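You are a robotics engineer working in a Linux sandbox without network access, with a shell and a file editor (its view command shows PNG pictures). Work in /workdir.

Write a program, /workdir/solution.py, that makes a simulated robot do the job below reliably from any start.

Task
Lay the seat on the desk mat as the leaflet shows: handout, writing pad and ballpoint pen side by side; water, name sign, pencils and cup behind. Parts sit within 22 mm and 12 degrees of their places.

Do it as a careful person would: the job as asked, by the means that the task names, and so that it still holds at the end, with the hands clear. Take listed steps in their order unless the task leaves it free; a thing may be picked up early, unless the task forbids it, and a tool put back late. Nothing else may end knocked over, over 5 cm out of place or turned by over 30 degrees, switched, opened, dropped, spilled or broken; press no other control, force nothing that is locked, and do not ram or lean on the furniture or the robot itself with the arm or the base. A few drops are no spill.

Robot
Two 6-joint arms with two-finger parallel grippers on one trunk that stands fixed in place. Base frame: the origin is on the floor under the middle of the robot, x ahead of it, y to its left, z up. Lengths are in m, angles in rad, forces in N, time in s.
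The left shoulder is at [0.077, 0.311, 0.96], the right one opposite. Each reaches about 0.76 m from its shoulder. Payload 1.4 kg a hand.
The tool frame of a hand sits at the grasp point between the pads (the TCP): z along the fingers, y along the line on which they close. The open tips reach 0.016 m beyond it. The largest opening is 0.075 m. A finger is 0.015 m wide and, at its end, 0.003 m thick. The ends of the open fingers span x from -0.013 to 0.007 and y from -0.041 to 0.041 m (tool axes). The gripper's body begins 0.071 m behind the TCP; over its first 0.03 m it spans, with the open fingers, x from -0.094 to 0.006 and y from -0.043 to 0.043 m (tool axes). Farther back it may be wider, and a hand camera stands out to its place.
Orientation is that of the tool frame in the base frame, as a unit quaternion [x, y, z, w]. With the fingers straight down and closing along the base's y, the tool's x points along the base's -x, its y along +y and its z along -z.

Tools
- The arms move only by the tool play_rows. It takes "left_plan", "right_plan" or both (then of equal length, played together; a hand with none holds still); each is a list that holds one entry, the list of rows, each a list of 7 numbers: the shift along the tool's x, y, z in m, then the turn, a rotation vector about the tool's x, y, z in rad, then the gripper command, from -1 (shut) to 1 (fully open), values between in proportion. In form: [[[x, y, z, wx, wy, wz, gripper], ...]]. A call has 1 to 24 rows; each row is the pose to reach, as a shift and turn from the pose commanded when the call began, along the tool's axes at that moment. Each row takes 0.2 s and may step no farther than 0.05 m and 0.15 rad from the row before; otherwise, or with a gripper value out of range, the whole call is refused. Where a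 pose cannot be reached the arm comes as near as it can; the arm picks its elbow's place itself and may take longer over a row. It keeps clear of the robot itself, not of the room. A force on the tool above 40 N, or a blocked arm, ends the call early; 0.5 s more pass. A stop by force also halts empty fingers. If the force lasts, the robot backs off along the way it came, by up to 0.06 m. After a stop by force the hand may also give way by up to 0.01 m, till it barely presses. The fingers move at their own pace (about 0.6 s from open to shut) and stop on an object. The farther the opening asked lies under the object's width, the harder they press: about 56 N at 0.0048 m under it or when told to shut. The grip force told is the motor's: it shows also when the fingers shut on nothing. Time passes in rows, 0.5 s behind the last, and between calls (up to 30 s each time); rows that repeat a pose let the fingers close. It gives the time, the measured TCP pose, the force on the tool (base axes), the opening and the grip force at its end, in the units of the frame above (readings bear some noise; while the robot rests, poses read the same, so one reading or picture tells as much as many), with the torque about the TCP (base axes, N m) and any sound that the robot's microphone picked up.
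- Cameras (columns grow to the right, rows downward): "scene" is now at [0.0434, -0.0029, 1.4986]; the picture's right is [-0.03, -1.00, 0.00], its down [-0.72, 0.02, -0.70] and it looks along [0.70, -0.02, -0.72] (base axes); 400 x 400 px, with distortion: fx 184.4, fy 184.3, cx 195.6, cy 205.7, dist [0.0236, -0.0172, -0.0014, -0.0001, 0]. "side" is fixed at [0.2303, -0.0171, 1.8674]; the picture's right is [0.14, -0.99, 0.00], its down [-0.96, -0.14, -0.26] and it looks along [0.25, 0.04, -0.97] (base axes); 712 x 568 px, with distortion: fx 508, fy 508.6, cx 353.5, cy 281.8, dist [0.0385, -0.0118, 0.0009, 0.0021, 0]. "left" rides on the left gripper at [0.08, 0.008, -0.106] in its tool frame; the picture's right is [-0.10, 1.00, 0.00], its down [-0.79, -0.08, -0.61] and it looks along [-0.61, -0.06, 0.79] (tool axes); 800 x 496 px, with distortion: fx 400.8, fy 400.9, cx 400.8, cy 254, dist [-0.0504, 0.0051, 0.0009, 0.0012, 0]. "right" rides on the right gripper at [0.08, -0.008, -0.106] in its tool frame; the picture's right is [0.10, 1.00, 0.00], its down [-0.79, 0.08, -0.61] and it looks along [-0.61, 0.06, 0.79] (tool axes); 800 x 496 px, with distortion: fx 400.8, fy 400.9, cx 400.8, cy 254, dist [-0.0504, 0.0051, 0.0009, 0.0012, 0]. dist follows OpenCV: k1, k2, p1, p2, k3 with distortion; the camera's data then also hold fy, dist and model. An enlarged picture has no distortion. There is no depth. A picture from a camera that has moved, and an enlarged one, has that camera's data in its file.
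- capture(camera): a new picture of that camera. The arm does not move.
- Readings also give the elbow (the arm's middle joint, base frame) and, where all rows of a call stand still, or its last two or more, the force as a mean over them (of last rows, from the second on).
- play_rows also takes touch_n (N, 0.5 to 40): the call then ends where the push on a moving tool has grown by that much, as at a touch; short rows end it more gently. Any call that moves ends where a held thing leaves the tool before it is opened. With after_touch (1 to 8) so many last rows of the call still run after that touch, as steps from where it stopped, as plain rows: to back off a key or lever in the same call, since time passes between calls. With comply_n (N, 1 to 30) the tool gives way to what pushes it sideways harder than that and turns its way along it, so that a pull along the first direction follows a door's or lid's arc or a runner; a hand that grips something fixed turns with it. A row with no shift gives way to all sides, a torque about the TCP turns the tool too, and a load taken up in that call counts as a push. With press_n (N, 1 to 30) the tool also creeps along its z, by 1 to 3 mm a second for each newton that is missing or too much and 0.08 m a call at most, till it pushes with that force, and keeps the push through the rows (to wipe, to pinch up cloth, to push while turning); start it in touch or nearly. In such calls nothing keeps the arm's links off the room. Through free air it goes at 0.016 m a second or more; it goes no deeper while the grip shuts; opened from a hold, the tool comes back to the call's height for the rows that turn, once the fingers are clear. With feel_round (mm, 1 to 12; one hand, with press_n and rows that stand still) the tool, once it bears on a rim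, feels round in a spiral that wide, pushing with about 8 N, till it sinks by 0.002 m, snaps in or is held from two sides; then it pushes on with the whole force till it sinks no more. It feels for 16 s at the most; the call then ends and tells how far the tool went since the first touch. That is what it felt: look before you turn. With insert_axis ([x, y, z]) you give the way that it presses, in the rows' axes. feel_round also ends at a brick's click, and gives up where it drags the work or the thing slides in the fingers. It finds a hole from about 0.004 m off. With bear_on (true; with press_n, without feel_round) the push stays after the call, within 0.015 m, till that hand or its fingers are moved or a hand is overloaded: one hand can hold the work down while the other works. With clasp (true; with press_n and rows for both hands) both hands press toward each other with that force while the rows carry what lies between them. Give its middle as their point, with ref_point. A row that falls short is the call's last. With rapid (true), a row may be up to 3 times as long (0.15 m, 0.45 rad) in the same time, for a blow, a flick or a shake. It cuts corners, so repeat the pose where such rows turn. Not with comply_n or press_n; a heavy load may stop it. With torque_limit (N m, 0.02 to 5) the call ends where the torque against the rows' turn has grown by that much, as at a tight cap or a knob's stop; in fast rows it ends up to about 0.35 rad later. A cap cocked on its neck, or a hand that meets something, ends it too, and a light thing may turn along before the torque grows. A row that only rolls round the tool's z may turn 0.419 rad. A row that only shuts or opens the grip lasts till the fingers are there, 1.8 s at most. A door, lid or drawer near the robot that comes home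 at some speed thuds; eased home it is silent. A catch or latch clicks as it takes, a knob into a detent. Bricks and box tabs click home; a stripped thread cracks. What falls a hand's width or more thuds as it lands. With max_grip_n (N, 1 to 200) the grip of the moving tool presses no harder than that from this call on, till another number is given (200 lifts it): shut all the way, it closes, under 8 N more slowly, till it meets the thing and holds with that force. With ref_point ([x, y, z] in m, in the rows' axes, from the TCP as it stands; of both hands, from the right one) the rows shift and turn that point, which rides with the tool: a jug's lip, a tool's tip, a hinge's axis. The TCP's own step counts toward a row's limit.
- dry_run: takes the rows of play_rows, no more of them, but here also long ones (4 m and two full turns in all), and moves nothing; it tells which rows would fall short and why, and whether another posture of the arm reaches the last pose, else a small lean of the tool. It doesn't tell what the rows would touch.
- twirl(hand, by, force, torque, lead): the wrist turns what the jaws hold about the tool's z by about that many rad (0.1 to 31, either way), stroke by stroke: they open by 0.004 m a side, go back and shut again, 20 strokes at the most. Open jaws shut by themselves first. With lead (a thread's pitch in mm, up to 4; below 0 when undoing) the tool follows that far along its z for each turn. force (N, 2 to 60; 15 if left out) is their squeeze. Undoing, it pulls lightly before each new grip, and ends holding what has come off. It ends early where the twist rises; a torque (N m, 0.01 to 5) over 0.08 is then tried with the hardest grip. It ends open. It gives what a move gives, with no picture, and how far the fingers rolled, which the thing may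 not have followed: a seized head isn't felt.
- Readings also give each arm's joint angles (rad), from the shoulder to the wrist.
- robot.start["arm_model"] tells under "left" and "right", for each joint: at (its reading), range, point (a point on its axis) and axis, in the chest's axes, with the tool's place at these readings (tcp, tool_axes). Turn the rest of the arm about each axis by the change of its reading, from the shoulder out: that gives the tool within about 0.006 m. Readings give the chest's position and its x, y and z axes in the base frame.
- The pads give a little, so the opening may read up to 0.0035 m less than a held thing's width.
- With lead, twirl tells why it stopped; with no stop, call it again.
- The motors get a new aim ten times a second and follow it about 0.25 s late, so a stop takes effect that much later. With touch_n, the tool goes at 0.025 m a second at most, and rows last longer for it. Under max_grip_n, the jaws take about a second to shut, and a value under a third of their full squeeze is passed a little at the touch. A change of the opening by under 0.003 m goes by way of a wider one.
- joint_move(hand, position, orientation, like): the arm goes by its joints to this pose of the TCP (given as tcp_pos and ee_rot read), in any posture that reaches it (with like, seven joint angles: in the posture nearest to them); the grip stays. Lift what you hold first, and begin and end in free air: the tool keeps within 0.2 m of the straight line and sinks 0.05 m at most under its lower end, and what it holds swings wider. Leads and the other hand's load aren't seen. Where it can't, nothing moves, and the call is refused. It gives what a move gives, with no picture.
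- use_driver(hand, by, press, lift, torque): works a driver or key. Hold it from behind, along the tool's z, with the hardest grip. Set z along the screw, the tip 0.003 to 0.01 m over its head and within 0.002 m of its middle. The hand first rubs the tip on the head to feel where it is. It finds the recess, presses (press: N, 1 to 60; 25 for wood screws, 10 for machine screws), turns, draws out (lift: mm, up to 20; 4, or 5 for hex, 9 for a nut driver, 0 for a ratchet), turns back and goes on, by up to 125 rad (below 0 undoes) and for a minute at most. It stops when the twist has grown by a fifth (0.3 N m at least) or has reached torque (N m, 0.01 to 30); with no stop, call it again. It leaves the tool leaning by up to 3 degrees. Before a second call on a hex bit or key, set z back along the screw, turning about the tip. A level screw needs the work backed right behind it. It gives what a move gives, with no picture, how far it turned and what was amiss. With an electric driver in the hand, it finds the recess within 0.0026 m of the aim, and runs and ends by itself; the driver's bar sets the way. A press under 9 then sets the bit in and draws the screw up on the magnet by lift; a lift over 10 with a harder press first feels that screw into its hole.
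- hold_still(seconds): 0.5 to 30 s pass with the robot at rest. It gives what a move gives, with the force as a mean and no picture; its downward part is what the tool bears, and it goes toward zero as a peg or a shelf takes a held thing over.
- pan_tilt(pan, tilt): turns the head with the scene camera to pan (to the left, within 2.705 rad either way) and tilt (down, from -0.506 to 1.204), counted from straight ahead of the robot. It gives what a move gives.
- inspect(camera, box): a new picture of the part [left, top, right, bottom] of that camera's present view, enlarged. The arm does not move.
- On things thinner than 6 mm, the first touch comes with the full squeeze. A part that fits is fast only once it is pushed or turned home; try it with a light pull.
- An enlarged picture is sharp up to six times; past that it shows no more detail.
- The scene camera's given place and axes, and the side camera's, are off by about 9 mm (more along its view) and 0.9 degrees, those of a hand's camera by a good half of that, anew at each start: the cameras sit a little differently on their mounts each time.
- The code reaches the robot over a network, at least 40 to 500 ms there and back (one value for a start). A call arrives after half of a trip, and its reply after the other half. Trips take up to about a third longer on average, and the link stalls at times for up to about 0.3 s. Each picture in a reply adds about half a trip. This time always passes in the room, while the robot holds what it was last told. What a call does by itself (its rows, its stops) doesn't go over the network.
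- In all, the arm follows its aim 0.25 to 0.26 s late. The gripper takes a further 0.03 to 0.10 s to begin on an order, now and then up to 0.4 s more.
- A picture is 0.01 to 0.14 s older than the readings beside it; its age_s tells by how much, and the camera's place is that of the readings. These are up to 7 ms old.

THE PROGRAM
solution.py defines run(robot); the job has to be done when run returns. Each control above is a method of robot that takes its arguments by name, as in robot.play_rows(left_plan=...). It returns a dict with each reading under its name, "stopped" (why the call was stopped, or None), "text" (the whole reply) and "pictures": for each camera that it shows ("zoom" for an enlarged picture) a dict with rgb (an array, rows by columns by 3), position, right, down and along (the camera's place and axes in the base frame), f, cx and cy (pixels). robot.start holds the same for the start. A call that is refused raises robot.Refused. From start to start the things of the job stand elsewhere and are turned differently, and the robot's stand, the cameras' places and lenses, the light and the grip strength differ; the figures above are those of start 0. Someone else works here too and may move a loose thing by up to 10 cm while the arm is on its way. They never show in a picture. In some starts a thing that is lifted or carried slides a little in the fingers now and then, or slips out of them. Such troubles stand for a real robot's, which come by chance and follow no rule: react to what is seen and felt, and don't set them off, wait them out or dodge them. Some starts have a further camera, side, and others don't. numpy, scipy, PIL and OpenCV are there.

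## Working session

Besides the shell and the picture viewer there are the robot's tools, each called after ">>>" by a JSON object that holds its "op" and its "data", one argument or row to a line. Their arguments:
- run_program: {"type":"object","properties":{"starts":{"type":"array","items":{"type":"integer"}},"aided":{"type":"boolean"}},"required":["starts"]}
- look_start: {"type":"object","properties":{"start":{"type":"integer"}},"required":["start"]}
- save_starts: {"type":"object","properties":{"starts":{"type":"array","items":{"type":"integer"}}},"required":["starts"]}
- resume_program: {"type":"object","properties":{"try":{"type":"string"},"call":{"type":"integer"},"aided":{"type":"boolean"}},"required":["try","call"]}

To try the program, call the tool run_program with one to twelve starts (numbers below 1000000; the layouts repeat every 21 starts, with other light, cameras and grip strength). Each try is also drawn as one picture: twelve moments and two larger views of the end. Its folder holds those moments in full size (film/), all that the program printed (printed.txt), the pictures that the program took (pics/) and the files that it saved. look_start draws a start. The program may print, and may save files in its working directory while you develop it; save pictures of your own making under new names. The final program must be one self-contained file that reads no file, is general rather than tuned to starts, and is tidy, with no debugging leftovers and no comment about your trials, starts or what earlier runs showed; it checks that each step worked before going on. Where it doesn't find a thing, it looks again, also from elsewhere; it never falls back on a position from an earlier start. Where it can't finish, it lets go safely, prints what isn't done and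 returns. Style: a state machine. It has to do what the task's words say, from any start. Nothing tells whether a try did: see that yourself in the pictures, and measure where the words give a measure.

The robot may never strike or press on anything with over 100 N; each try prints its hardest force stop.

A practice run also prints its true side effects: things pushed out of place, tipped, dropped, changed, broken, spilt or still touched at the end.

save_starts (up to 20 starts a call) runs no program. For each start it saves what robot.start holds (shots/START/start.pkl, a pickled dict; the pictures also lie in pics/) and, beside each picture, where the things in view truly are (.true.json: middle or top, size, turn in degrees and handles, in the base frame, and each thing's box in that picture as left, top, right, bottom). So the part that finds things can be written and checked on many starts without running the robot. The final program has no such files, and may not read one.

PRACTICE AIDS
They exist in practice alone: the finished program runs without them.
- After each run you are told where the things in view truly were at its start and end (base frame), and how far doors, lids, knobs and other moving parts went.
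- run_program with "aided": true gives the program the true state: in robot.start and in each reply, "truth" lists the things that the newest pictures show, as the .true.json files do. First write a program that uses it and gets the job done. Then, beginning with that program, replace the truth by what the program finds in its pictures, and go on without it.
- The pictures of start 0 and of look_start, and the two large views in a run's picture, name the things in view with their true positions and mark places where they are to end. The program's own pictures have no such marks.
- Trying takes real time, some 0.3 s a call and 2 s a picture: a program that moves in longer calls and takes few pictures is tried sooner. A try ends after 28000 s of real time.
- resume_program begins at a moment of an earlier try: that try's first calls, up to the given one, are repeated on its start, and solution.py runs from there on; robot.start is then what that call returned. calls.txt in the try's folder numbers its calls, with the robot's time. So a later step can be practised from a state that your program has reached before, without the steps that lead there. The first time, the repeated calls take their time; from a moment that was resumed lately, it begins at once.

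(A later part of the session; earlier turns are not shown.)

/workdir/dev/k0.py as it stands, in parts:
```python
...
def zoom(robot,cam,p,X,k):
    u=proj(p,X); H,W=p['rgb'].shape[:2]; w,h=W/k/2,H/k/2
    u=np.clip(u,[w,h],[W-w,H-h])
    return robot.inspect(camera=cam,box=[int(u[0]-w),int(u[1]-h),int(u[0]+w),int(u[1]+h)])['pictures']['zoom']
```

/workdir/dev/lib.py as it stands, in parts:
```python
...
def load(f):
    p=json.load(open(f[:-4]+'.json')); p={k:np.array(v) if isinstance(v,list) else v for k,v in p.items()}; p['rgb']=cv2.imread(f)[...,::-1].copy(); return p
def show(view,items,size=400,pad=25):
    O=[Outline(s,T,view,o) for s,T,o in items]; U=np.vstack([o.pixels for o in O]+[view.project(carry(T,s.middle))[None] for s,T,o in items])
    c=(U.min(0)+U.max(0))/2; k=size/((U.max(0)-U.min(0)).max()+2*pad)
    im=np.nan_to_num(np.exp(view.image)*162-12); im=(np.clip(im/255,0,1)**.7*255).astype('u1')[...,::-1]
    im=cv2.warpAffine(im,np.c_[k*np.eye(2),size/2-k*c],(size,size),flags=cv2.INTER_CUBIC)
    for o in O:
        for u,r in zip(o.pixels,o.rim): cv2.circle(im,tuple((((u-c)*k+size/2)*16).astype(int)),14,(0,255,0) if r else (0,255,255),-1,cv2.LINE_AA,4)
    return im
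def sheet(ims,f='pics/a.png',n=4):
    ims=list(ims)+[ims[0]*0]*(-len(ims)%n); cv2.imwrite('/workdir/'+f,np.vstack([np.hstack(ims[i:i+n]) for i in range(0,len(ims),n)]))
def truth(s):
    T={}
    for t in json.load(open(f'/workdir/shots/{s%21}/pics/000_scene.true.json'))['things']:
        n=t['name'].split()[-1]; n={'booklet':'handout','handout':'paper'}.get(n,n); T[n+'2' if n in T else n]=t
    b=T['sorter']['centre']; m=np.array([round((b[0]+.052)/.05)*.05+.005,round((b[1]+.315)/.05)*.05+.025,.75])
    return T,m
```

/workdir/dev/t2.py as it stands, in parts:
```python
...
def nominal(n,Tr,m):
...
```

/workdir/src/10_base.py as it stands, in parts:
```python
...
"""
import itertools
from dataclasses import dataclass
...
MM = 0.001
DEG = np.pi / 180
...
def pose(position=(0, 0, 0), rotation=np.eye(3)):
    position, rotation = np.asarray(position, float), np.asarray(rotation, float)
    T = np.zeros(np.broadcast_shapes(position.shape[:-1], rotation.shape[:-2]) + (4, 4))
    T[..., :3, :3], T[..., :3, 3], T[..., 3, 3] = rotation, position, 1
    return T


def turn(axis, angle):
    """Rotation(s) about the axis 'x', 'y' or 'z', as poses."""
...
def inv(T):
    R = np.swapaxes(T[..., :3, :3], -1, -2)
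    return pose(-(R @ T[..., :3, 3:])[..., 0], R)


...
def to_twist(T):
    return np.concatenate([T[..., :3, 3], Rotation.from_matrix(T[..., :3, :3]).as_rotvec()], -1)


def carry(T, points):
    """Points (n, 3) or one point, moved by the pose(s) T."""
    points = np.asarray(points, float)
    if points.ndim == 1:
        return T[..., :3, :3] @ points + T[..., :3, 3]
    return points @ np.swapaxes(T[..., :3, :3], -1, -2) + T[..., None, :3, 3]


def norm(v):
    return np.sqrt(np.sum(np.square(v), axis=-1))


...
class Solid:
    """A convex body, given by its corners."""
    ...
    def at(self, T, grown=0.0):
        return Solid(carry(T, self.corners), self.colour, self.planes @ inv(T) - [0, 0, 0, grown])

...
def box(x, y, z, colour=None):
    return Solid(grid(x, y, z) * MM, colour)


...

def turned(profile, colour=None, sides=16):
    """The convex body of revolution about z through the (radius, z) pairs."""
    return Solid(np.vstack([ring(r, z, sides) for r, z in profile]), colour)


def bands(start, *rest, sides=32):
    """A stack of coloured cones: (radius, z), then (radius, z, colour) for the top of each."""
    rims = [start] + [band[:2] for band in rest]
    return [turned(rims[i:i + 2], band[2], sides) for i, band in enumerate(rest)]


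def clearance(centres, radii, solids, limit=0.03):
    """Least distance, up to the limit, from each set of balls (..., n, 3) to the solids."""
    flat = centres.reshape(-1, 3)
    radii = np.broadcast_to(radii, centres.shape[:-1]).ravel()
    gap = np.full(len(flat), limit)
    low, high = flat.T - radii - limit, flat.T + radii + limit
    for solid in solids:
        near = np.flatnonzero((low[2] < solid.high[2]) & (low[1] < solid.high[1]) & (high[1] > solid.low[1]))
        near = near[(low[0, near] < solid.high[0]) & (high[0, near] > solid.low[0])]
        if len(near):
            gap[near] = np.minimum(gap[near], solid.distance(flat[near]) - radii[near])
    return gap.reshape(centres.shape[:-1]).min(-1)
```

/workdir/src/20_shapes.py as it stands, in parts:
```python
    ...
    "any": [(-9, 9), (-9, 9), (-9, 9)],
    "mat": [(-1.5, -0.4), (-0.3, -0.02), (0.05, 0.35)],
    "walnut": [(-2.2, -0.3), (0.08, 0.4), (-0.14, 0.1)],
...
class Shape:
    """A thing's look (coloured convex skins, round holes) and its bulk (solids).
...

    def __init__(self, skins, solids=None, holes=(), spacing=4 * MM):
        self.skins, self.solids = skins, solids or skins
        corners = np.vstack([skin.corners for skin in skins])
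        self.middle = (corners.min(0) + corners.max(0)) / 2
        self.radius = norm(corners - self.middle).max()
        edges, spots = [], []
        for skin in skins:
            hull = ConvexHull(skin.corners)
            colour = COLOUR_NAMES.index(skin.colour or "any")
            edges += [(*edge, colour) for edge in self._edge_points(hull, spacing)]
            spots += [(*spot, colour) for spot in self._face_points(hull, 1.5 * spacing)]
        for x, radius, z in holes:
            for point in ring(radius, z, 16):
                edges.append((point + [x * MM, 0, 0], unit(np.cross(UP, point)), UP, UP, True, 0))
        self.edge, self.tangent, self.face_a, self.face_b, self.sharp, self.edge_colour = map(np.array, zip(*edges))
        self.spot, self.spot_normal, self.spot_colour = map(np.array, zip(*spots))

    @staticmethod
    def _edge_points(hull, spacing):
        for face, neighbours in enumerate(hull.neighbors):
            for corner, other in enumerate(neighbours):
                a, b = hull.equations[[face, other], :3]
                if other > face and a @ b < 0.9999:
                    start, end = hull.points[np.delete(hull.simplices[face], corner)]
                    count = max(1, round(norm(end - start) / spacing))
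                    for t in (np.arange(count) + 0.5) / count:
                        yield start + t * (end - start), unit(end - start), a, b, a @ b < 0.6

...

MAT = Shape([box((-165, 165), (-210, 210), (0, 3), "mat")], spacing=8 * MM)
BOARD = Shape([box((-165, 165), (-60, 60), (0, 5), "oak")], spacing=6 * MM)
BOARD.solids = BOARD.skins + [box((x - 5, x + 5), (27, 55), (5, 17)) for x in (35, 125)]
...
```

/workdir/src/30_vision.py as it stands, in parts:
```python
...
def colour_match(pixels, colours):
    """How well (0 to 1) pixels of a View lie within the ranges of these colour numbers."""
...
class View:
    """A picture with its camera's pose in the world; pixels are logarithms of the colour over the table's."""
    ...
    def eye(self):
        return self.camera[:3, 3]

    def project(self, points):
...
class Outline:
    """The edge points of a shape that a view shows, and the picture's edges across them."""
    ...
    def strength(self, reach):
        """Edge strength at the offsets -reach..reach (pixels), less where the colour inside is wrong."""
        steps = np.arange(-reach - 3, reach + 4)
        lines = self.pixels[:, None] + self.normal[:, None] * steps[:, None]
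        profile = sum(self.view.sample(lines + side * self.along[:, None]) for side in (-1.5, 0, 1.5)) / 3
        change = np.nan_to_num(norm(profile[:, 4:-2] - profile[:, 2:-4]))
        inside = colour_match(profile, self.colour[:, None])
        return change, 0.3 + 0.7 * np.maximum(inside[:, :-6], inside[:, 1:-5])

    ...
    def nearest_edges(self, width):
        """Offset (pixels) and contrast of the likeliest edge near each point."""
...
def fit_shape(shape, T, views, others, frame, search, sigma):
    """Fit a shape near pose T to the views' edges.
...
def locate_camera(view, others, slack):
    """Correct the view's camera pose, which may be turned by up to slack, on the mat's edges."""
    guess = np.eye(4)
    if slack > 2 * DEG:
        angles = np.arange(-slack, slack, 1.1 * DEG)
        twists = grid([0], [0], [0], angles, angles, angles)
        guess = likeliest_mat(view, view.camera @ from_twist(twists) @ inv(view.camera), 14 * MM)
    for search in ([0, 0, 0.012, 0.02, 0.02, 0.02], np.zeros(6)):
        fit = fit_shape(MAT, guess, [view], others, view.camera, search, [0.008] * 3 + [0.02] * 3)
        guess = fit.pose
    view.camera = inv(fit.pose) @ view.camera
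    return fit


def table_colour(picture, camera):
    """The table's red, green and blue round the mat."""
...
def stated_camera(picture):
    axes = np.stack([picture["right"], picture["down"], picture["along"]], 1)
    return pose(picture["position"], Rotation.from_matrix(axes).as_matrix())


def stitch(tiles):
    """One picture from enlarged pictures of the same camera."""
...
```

```bash
cd /workdir; python - <<'E'
import re
s=open('src/10_base.py').read()
s=s[:s.index('def bands(')]+s[s.index('def clearance('):]
s=s.replace("def turned(profile, colour=None, sides=16):","def turned(profile, colour=None, sides=32):")
open('src/10_base.py','w').write(s)
s=open('src/20_shapes.py').read()
s=s.replace('''        for face, neighbours in enumerate(hull.neighbors):
''','''        rng = np.random.default_rng(0)
        for face, neighbours in enumerate(hull.neighbors):
''').replace("count = max(1, round(norm(end - start) / spacing))","count = int(norm(end - start) / spacing + rng.random())").replace("+ 0.5) / count:","+ 0.5) / max(count, 1):")
s=s[:s.index('PEN = ')]+'''PEN = Shape([turned([(3, 0), (3, 9)], "any", 16), turned([(5.5, 9), (5.5, 92)], "white", 16),
             turned([(6, 92), (6, 125)], "black", 16), turned([(4.6, 125), (0.8, 141)], "any", 16)],
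            [turned([(5.6, 0), (5.6, 125), (1, 141)], sides=8)], spacing=3 * MM)
FOOT = Shape([box((-60, 60), y, (0, 22), "walnut") for y in ((-18, -2.5), (2.5, 18))],
             [box((-60, 60), (-18, 18), (0, 22))])
PLATE = Shape([box((-80, 80), (-1.5, 1.5), (0, 80), "red")])
BOTTLE = Shape([turned([(22, 0), (25, 4), (25, 46)], "water"), turned([(25.4, 46), (25.4, 59)], "blue"),
                turned([(25.4, 59), (25.4, 70)], "white"), turned([(25.4, 70), (25.4, 82)], "blue"),
                turned([(25, 82), (25, 92), (20, 107), (12.5, 117)], "water"),
                turned([(14.5, 120), (14.5, 133.5)], "white")],
               [turned([(25.4, 0), (25.4, 94), (14, 117)], sides=16), turned([(14.5, 117), (14.5, 134)], sides=12)])
BLOCK = Shape([box((-28, 28), (-15, 15), (0, 34), "walnut")], holes=[(-14, 5.3, 34), (14, 5.3, 34)], spacing=3 * MM)
PENCIL = Shape([turned([(3.6, 0), (3.6, 130)], "red", 16), turned([(3.6, 130), (0.4, 146)], "any", 16)],
               [turned([(3.6, 0), (3.6, 130), (0.4, 146)], sides=8)], spacing=3 * MM)
HOLDER = Shape([turned([(28.5, 0), (33, 36)], "blue"),
                Solid([(x * MM, y * MM, z * MM) for y in (-4, 4) for x, z in
                       ((30, 7), (33, 33), (52, 33), (59, 29), (62, 21), (59, 12), (51, 7))], "blue")],
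               holes=[(0, 30, 36)])
CUP = Shape([turned([(23.5, 0), (28.8, 40)], "white"), turned([(28.8, 40), (30.7, 55)], "red"),
             turned([(30.7, 55), (33.5, 76)], "white")], [turned([(23.5, 0), (33.5, 76)])])


'''
open('src/20_shapes.py','w').write(s)
s=open('src/30_vision.py').read()
s=s.replace('''        inside = colour_match(profile, self.colour[:, None])
        return change, 0.3 + 0.7 * np.maximum(inside[:, :-6], inside[:, 1:-5])''','''        match = colour_match(profile, self.colour[:, None])
        inside = np.maximum(match[:, :-6], match[:, 1:-5])
        lasting = np.nan_to_num(norm(profile[:, 6:] - profile[:, :-6]))
        return np.minimum(change, 0.2 * change + lasting), 0.3 + inside * (0.7 - 0.3 * match[:, 6:])''')
open('src/30_vision.py','w').write(s)
E
python dev/t2.py | grep -v res; cat > dev/t3.py <<'E'
from t2 import *
Tr,m=truth(0); d='runs/004_start0/pics/'
Z=[load(f) for f in sorted(glob.glob(d+'*zoom.png'))]
V=[]
for k in (0,1):
    p=stitch(Z[k::2]); cam=pose(-m)@stated_camera(Z[k]); v=View(p,cam,table_colour(p,cam)); locate_camera(v,[],3*DEG); locate_camera(v,[],0); V.append(v)
def holder(x): return Shape([turned([(x[0],0),(x[1],36)],'blue',64)],holes=[(0,x[2],36)],spacing=.0015)
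def cup(x): r=lambda z:x[0]+(x[1]-x[0])*z/76; return Shape([turned([(r(a),a),(r(b),b)],c,64) for a,b,c in((0,x[2],'white'),(x[2],x[3],'red'),(x[3],76,'white'))],spacing=.002)
ims=[]
for n in ('pen','foot','block','pencil','holder','cup','bottle','sorter','board'):
    sh,T=nominal(n,Tr,m); oth=[s.at(nominal(k,Tr,m)[1]) for k in ('sorter','pad','handout','plate','cup','pencil','pencil2') if k!=n for s in nominal(k,Tr,m)[0].solids]
    if n=='cup': T=pose(carry(T,sh.middle))@turn('y',-9*DEG)@pose(-sh.middle)
    f=fit_shape(sh,T,V,oth,pose(carry(T,sh.middle)),[.004,.004,0,0,0,.05],[.01,.01,.003,.1,.1,.1])
    print(n,round(f.edges,2),round(f.colour,2),round(f.seen,2),(carry(f.pose,sh.middle)-carry(T,sh.middle))*1e3,to_twist(f.pose@inv(T))[3:]/DEG, [np.median(o.nearest_edges(.001)[0][o.rim]/o.scale[o.rim]*1e3).round(2) for o in [Outline(sh,f.pose,v,oth) for v in V]])
    if n in ('sorter','board'): sh=Shape(sh.solids)
    if n in ('holder','cup','sorter','board'): ims+=[show(v,[(sh,f.pose,oth)],440,8) for v in V]
sheet(ims)
E
python dev/t3.py
```

```text
0 0.91 [ -1.62   4.88   3.     4.22 -11.26   7.92] [2.07 0.98 0.46 1.09 2.07 1.07]
   pen [-2.5 -0.5] board [0.6 0.7] cup [-3.5  0.3] foot [-0.3 -0. ] block [ 0.3 -0.2] holder [-0.3  0. ] sorter [ 0.4 -0.6] pad [ 0.1 -0.4] bottle [0.1 0.5] 
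4 0.96 [  4.87   0.59  -9.2    7.06  10.52 -10.91] [1.63 0.93 0.34 1.1  1.83 0.65]
   pen [-0.9 -0.3] board [ 0.6 -0.1] cup [ 1.7 -0.7] foot [0.6 0.1] block [-0.3  0.4] holder [ 1.3 -0.3] sorter [ 0.1 -0.4] pad [ 0.6 -0.6] bottle [-0.4  0.8] 
112 0.97 [-12.41  -0.23  13.22   1.5   12.95   1.91] [1.77 0.94 0.41 1.11 2.02 0.65]
   pen [-1.3 -0. ] board [0.1 0.5] cup [0.1 0.1] foot [0.  0.4] block [ 0.5 -0.1] holder [ 0.8 -0.8] sorter [ 0.9 -0.3] pad [-0.1  0. ] bottle [ 0.1 -0.3] 
1010 0.71 [  1.39  -1.4   12.04 -18.79   3.8   -1.23] [1.69 0.85 0.44 0.97 1.84 0.61]
   pen [-2.2 -0.6] board [1.8 0.3] cup [2.7 0.8] foot [ 1.3 -0.2] block [-0.1 -1.2] holder [ 1.2 -0.7] sorter [ 1.3 -0.3] pad [ 2.3 -0.4] bottle [0.6 1.1] 
16 0.76 [ -1.35   3.34 -22.34   4.03  -0.89   2.46] [1.89 0.89 0.34 1.03 2.07 0.65]
   pen [-1.3 -0.1] board [0.8 0.1] cup [1.6 0.7] foot [ 1.2 -0.1] block [ 1.5 -0.6] holder [-1.8 -1.7] sorter [ 1.7 -0.9] pad [ 1.1 -0.9] bottle [ 0.6 -0.2] 
1009 0.92 [  6.93  -4.36 -10.13  11.04 -11.26 -14.68] [1.8  0.91 0.33 1.05 2.   0.66]
   pen [-2.6  0.3] board [0.3 0.2] cup [-4.5  0.9] foot [-0.2  1. ] block [ 0.3 -0.4] holder [-0.8 -0.4] sorter [ 0.2 -0.5] pad [ 0.4 -0.6] bottle [ 0.2 -0.2] 
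pen 0.77 0.65 1.0 [ 1.57  2.47 -4.82] [ 0.87 -0.56  0.06] [np.float64(0.01), np.float64(0.04)]
foot 0.73 0.69 1.0 [ 4.94  2.04 -6.23] [ 0.84 -5.19  0.18] [np.float64(-0.07), np.float64(0.02)]
block 0.54 0.67 1.0 [ 3.11 -0.56 -4.53] [-0.47 -0.44  0.07] [np.float64(0.05), np.float64(-0.15)]
pencil 0.54 0.41 0.76 [ 2.76 -2.25 -0.53] [-1.   -1.2  -6.43] [np.float64(-0.02), np.float64(-0.17)]
holder 0.53 0.73 1.0 [-2.65  1.04  2.09] [-0.56 -0.55 -1.98] [np.float64(0.21), np.float64(0.05)]
cup 0.52 0.58 1.0 [ 0.3  -0.83  0.55] [ 0.02  0.16 -2.16] [np.float64(-0.02), np.float64(0.02)]
bottle 0.47 0.69 1.0 [-2.49  3.01  4.33] [-0.77 -0.68  0.23] [np.float64(0.03), np.float64(-0.05)]
sorter 0.66 0.66 0.94 [ 0.66 -1.35 -2.43] [-0.23  0.83 -0.36] [np.float64(-0.06), np.float64(-0.09)]
board 0.85 0.85 0.87 [ 5.39  4.28 -7.09] [ 0.82 -0.53  0.04] [np.float64(-0.02), np.float64(0.02)]
```

View /workdir/pics/a.png

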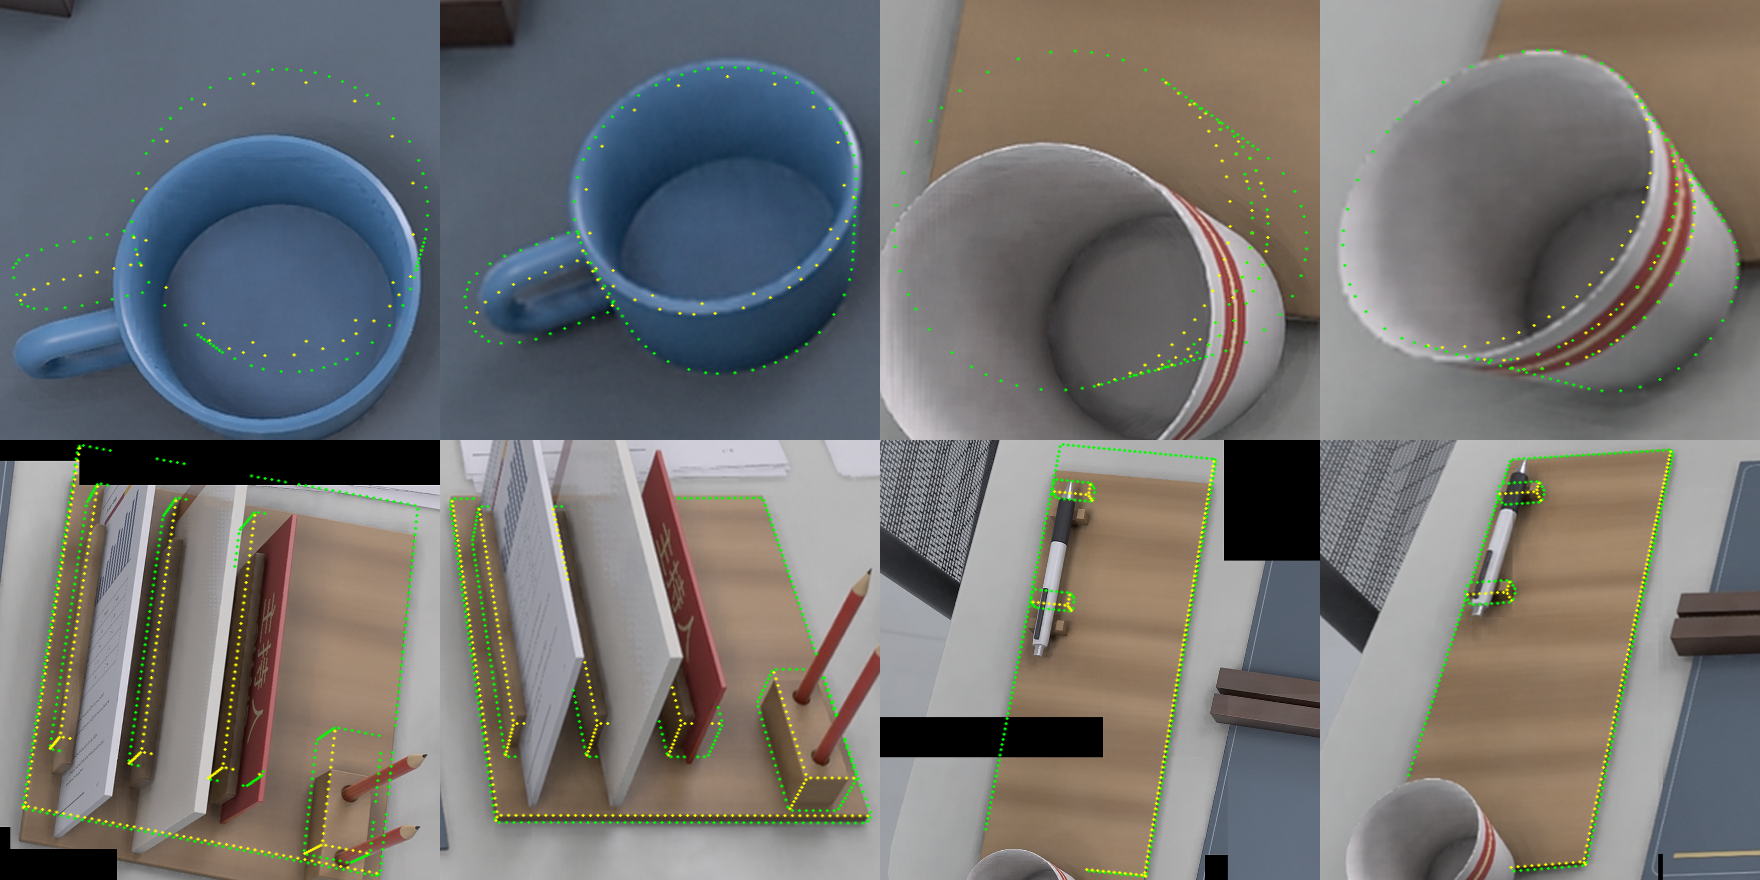

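```bash
cd /workdir; python - <<'E'
s=open('src/20_shapes.py').read()
s=s.replace("holes=(), spacing=4 * MM):","holes=(), spacing=4 * MM, creases=True):").replace("self._edge_points(hull, spacing)","self._edge_points(hull, spacing, creases)").replace("def _edge_points(hull, spacing):","def _edge_points(hull, spacing, creases):").replace("a, b, a @ b < 0.6","a, b, creases and a @ b < 0.6")
s=s.replace('"mat": [(-1.5, -0.4), (-0.3, -0.02), (0.05, 0.35)]','"mat": [(-2.4, -0.35), (-0.35, 0.03), (0.0, 0.4)]').replace('"mat")], spacing=8 * MM)','"mat")], spacing=6 * MM, creases=False)').replace('"oak")], spacing=6 * MM)','"oak")], spacing=6 * MM, creases=False)')
open('src/20_shapes.py','w').write(s)
E
python dev/t2.py | grep -v res | cut -c1-170
cat > dev/t4.py <<'E'
from lib import *
ims=[]
for s in (4,112,1010):
    O=pickle.load(open(f'runs/007_start{s}/e2.pkl','rb'))
    for f in O['fingers'][::2]:
        v=View(f['pic'],inv(f['T'])@stated_camera(f['pic'])); im=f['pic']['rgb'][...,::-1]; k=1.5;o=np.array([200,150])
        im=cv2.warpAffine(im,np.c_[k*np.eye(2),-k*o],(600,380),flags=cv2.INTER_CUBIC); im=((im/255)**.6*255).astype('u1')
        for sg in (-1,1):
            for z in (16,0,-20,-40):
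                u=v.project(np.array([.007,sg*f['gap']/2,z*MM])); cv2.circle(im,tuple(((u-o)*k).astype(int)),2,(0,0,255),-1)
        ims.append(im)
sheet(ims,n=3)
E
python dev/t4.py
```

```text
0 0.91 [ -1.94   5.09   2.88   4.48 -10.98   7.61] [1.81 0.87 0.41 0.97 1.8  0.97]
   pen [-2.6 -0.6] board [0.4 0.6] cup [-3.7  0.3] foot [-0.4 -0. ] block [ 0.4 -0.2] holder [-1.6  1.6] sorter [ 0.4 -0.6] pad [ 0.2 -0.4] bottle [0.2 0.4] 
4 0.96 [  4.93   0.59  -9.24   7.07  10.46 -10.82] [1.41 0.82 0.29 0.96 1.59 0.57]
   pen [-0.9 -0.3] board [ 0.5 -0.1] cup [ 1.8 -0.7] foot [0.7 0.1] block [-0.4  0.4] holder [ 0.6 -0.8] sorter [ 0.  -0.4] pad [ 0.5 -0.7] bottle [-0.4  0.8] 
112 0.97 [-12.34  -0.34  13.19   1.38  12.87   1.81] [1.54 0.83 0.36 0.97 1.77 0.57]
   pen [-1.3 -0. ] board [-0.   0.5] cup [-0.   0.2] foot [-0.   0.4] block [ 0.5 -0. ] holder [ 0.7 -0.8] sorter [ 0.9 -0.3] pad [-0.  0.] bottle [ 0.2 -0.3] 
1010 0.96 [  1.56   4.31  11.9  -13.28   3.63  -1.33] [1.44 0.74 0.37 0.85 1.56 0.53]
   pen [-1.8 -0.2] board [0.3 0.3] cup [0.9 0.4] foot [ 0.  -0.2] block [-1.7 -1.1] holder [ 0.5 -0.7] sorter [-0.2 -0.2] pad [ 0.5 -0.3] bottle [0.1 0.8] 
16 0.84 [  2.8   -5.43 -21.12  -4.84  -5.7    1.63] [1.83 0.97 0.37 1.09 2.03 0.64]
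   pen [-0.9  0.1] board [2.1 0.4] cup [3.9 0.5] foot [2.4 0.1] block [4.1 0.7] holder [-1.3 -1.5] sorter [ 4.3 -0.6] pad [ 4.2 -0.9] bottle [1.6 0.2] 
1009 0.93 [  6.99  -4.33 -10.12  11.07 -11.32 -14.56] [1.55 0.79 0.29 0.91 1.72 0.57]
   pen [-2.6  0.3] board [0.3 0.2] cup [-4.4  0.9] foot [-0.2  1. ] block [ 0.3 -0.4] holder [-0.7 -0.4] sorter [ 0.2 -0.5] pad [ 0.3 -0.6] bottle [ 0.2 -0.2] 
```

View /workdir/pics/a.png

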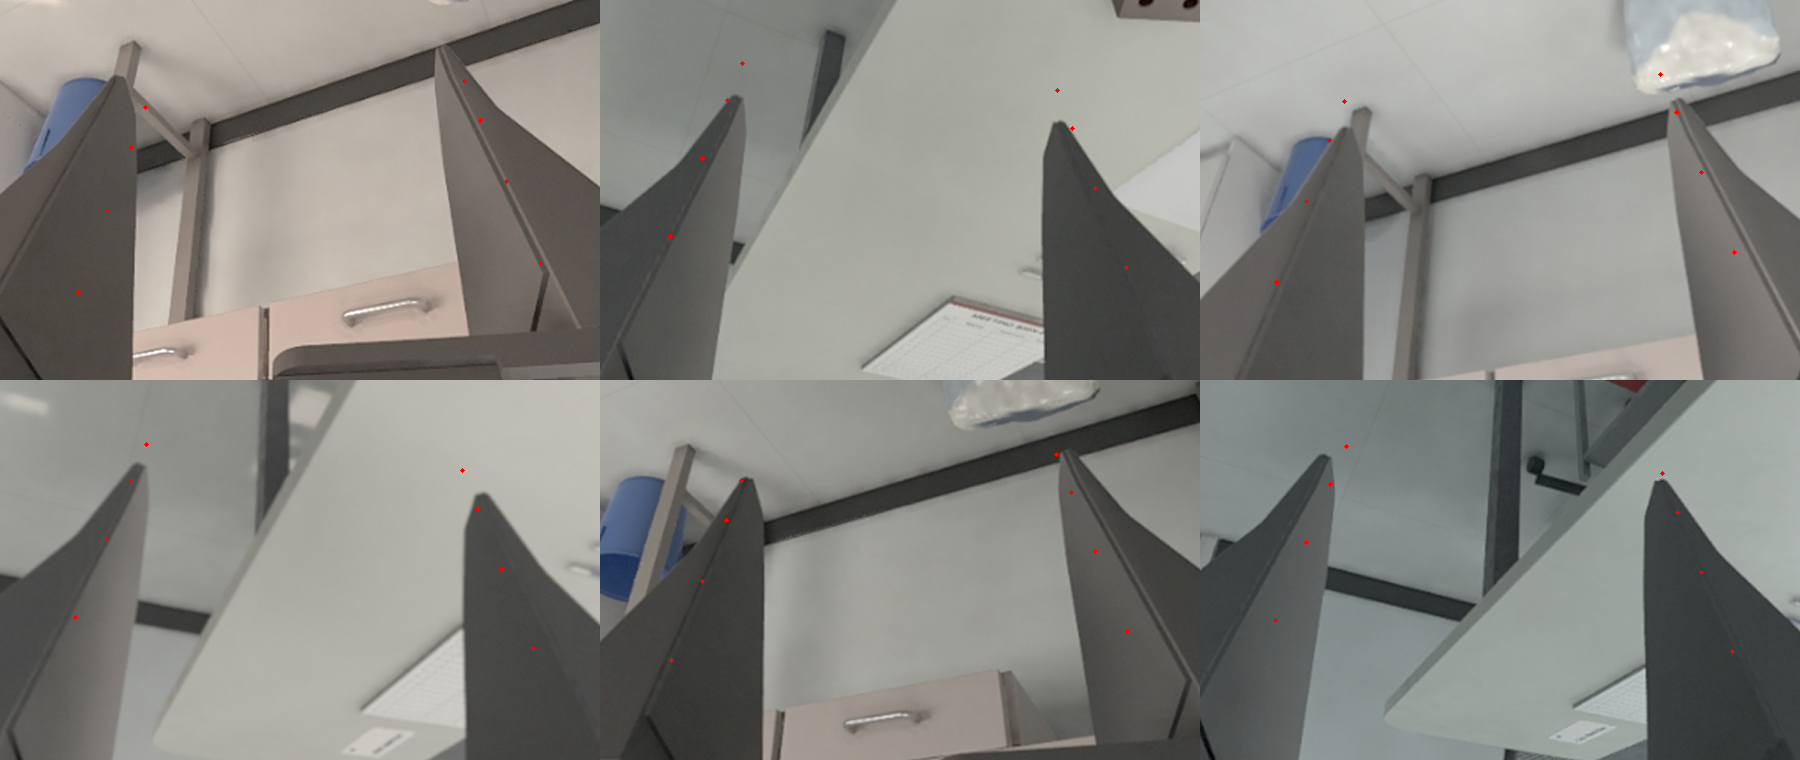

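```bash
cd /workdir; python - <<'E'
s=open('src/30_vision.py').read()
s=s.replace('''    guess = np.eye(4)
    if slack''','''    plain = copy.copy(view)     # without the mat's thin light seam, which would pass for its edge
    opened = cv2.morphologyEx(np.nan_to_num(view.image, nan=9), cv2.MORPH_OPEN, np.ones((5, 5), np.uint8))
    plain.image = opened + 0 * view.image
    guess = np.eye(4)
    if slack''').replace("fit_shape(MAT, guess, [view],","fit_shape(MAT, guess, [plain],")
open('src/30_vision.py','w').write(s)
s=open('src/10_base.py').read().replace("import itertools","import copy\nimport itertools"); open('src/10_base.py','w').write(s)
E
python dev/t2.py | grep -v res | cut -c1-170 | sed -n 9,10p; cat > dev/t5.py <<'E'
from lib import *
def tips(gap,P):
    x0,t0,x1,t1,x2,x3=P
    sh=Shape([Solid([(x*MM,s*(gap/2+y*MM),z*MM) for x,y,z in((x0,0,16),(x0,t0,16),(x1,0,16),(x1,t0,16),(x3,0,-8),(x3,t1,-8),(x2,0,-8),(x2,t0,-8))],'black') for s in(-1,1)],spacing=.8*MM,creases=False)
    k=sh.edge[:,2]>-7.5*MM
    for a in 'edge tangent face_a face_b sharp edge_colour'.split(): setattr(sh,a,getattr(sh,a)[k])
    return sh
D=[]
for s in range(20):
    d=pickle.load(open(f'shots/{s}/start.pkl','rb'))
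    for h in('left','right'):
        p=d['pictures'][h]; T=pose(d[h+'_tcp_pos'],Rotation.from_quat(d[h+'_ee_rot']).as_matrix())
        g=p['rgb'].reshape(-1,3); w=np.median(g[g.mean(1)>np.percentile(g.mean(1),75)],0)
        D.append([View(p,inv(T)@stated_camera(p),w),np.eye(4),h])
print([to_twist(np.mean([d[0].camera for d in D if d[2]==h],0)).round(5).tolist() for h in('left','right')])
P=np.array([6.5,2.5,-4,7,-26,6.5]); gap=.075
for it in range(6):
    sh=tips(gap,P); M=[]; Q=[]
    for d in D:
        f=fit_shape(sh,np.eye(4),[d[0]],[],d[0].camera,[.014,.014,.014,0,0,0],[.005]*3+[.006]*3); d[1]=f.pose; Q.append(f.edges)
        o=Outline(sh,f.pose,d[0],[]); off,c=o.nearest_edges(.0005); M.append((o.pixels+o.normal*off[:,None])[c>.08])
    print(P,np.percentile(Q,[0,10,50]),np.mean([to_twist(d[1]) for d in D],0)*1e3,np.std([to_twist(d[1]) for d in D],0)*1e3)
    def res(x):
        x0,t0,x1,t1,x2,x3=[6.5,*x,6.5]; r=[]
        for d,U in list(zip(D,M))[::2 if it<4 else 1]:
            H=[ConvexHull(d[0].project(carry(d[1],np.array([(x*MM,s*(gap/2+y*MM),z*MM) for x,y,z in((x0,0,16),(x0,t0,16),(x1,0,16),(x1,t0,16),(x3,0,-8),(x3,t1,-8),(x2,0,-8),(x2,t0,-8))])))).equations for s in(-1,1)]
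            r.append(np.min([(U@e[:,:2].T+e[:,2]).max(1) for e in H],0))
        return np.concatenate(r)
    r=least_squares(res,P[1:5],loss='cauchy',f_scale=.3); P[1:5]=r.x
print(P,np.median(np.abs(r.fun)))
sheet([show(d[0],[(sh,d[1],[])],800,10)[260:540] for d in [D[i] for i in np.argsort(Q)[[0,1,2,30]]]],n=2)
E
python dev/t5.py
```

```text
16 0.84 [  3.16  -5.6  -21.37  -5.    -6.08   1.7 ] [1.85 0.99 0.38 1.11 2.04 0.64]
   pen [-0.8  0.2] board [2.1 0.4] cup [3.9 0.6] foot [2.5 0.1] block [4.1 0.6] holder [-1.1 -1.5] sorter [ 4.3 -0.7] pad [ 4.2 -1.1] bottle [1.6 0.2] 
[[0.07942, 0.00788, -0.10524, -0.49653, -0.5476, 1.60148], [0.07911, -0.00773, -0.10686, -0.53296, -0.4844, 1.41523]]
[  6.5   2.5  -4.    7.  -26.    6.5] [0.95 0.99 0.99] [-0.35  0.23 -1.14  0.74  0.08 -0.21] [4.82 3.57 6.61 4.32 1.37 3.38]
[  6.5    2.59  -4.95   6.95 -24.36   6.5 ] [0.96 0.99 1.  ] [-0.38  0.23 -1.13  0.65  0.39 -0.24] [4.81 3.56 6.62 4.24 1.57 3.57]
[  6.5    2.62  -4.87   6.96 -24.5    6.5 ] [0.95 0.99 1.  ] [-0.4   0.23 -1.14  0.67  0.06 -0.26] [4.81 3.56 6.62 4.26 1.56 3.56]
[  6.5    2.65  -4.85   6.97 -24.54   6.5 ] [0.95 0.99 0.99] [-0.41  0.23 -1.15  0.69 -0.05 -0.25] [4.81 3.56 6.62 4.27 1.55 3.57]
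[  6.5    2.66  -4.84   6.98 -24.54   6.5 ] [0.96 0.99 0.99] [-0.43  0.23 -1.15  0.69 -0.06 -0.27] [4.82 3.57 6.62 4.28 1.55 3.57]
[  6.5    2.68  -4.83   6.98 -24.43   6.5 ] [0.96 0.99 1.  ] [-0.44  0.23 -1.13  0.67 -0.07 -0.28] [4.82 3.57 6.62 4.27 1.57 3.59]
[  6.5    2.69  -4.8    6.98 -24.39   6.5 ] 0.12203808062650978
```

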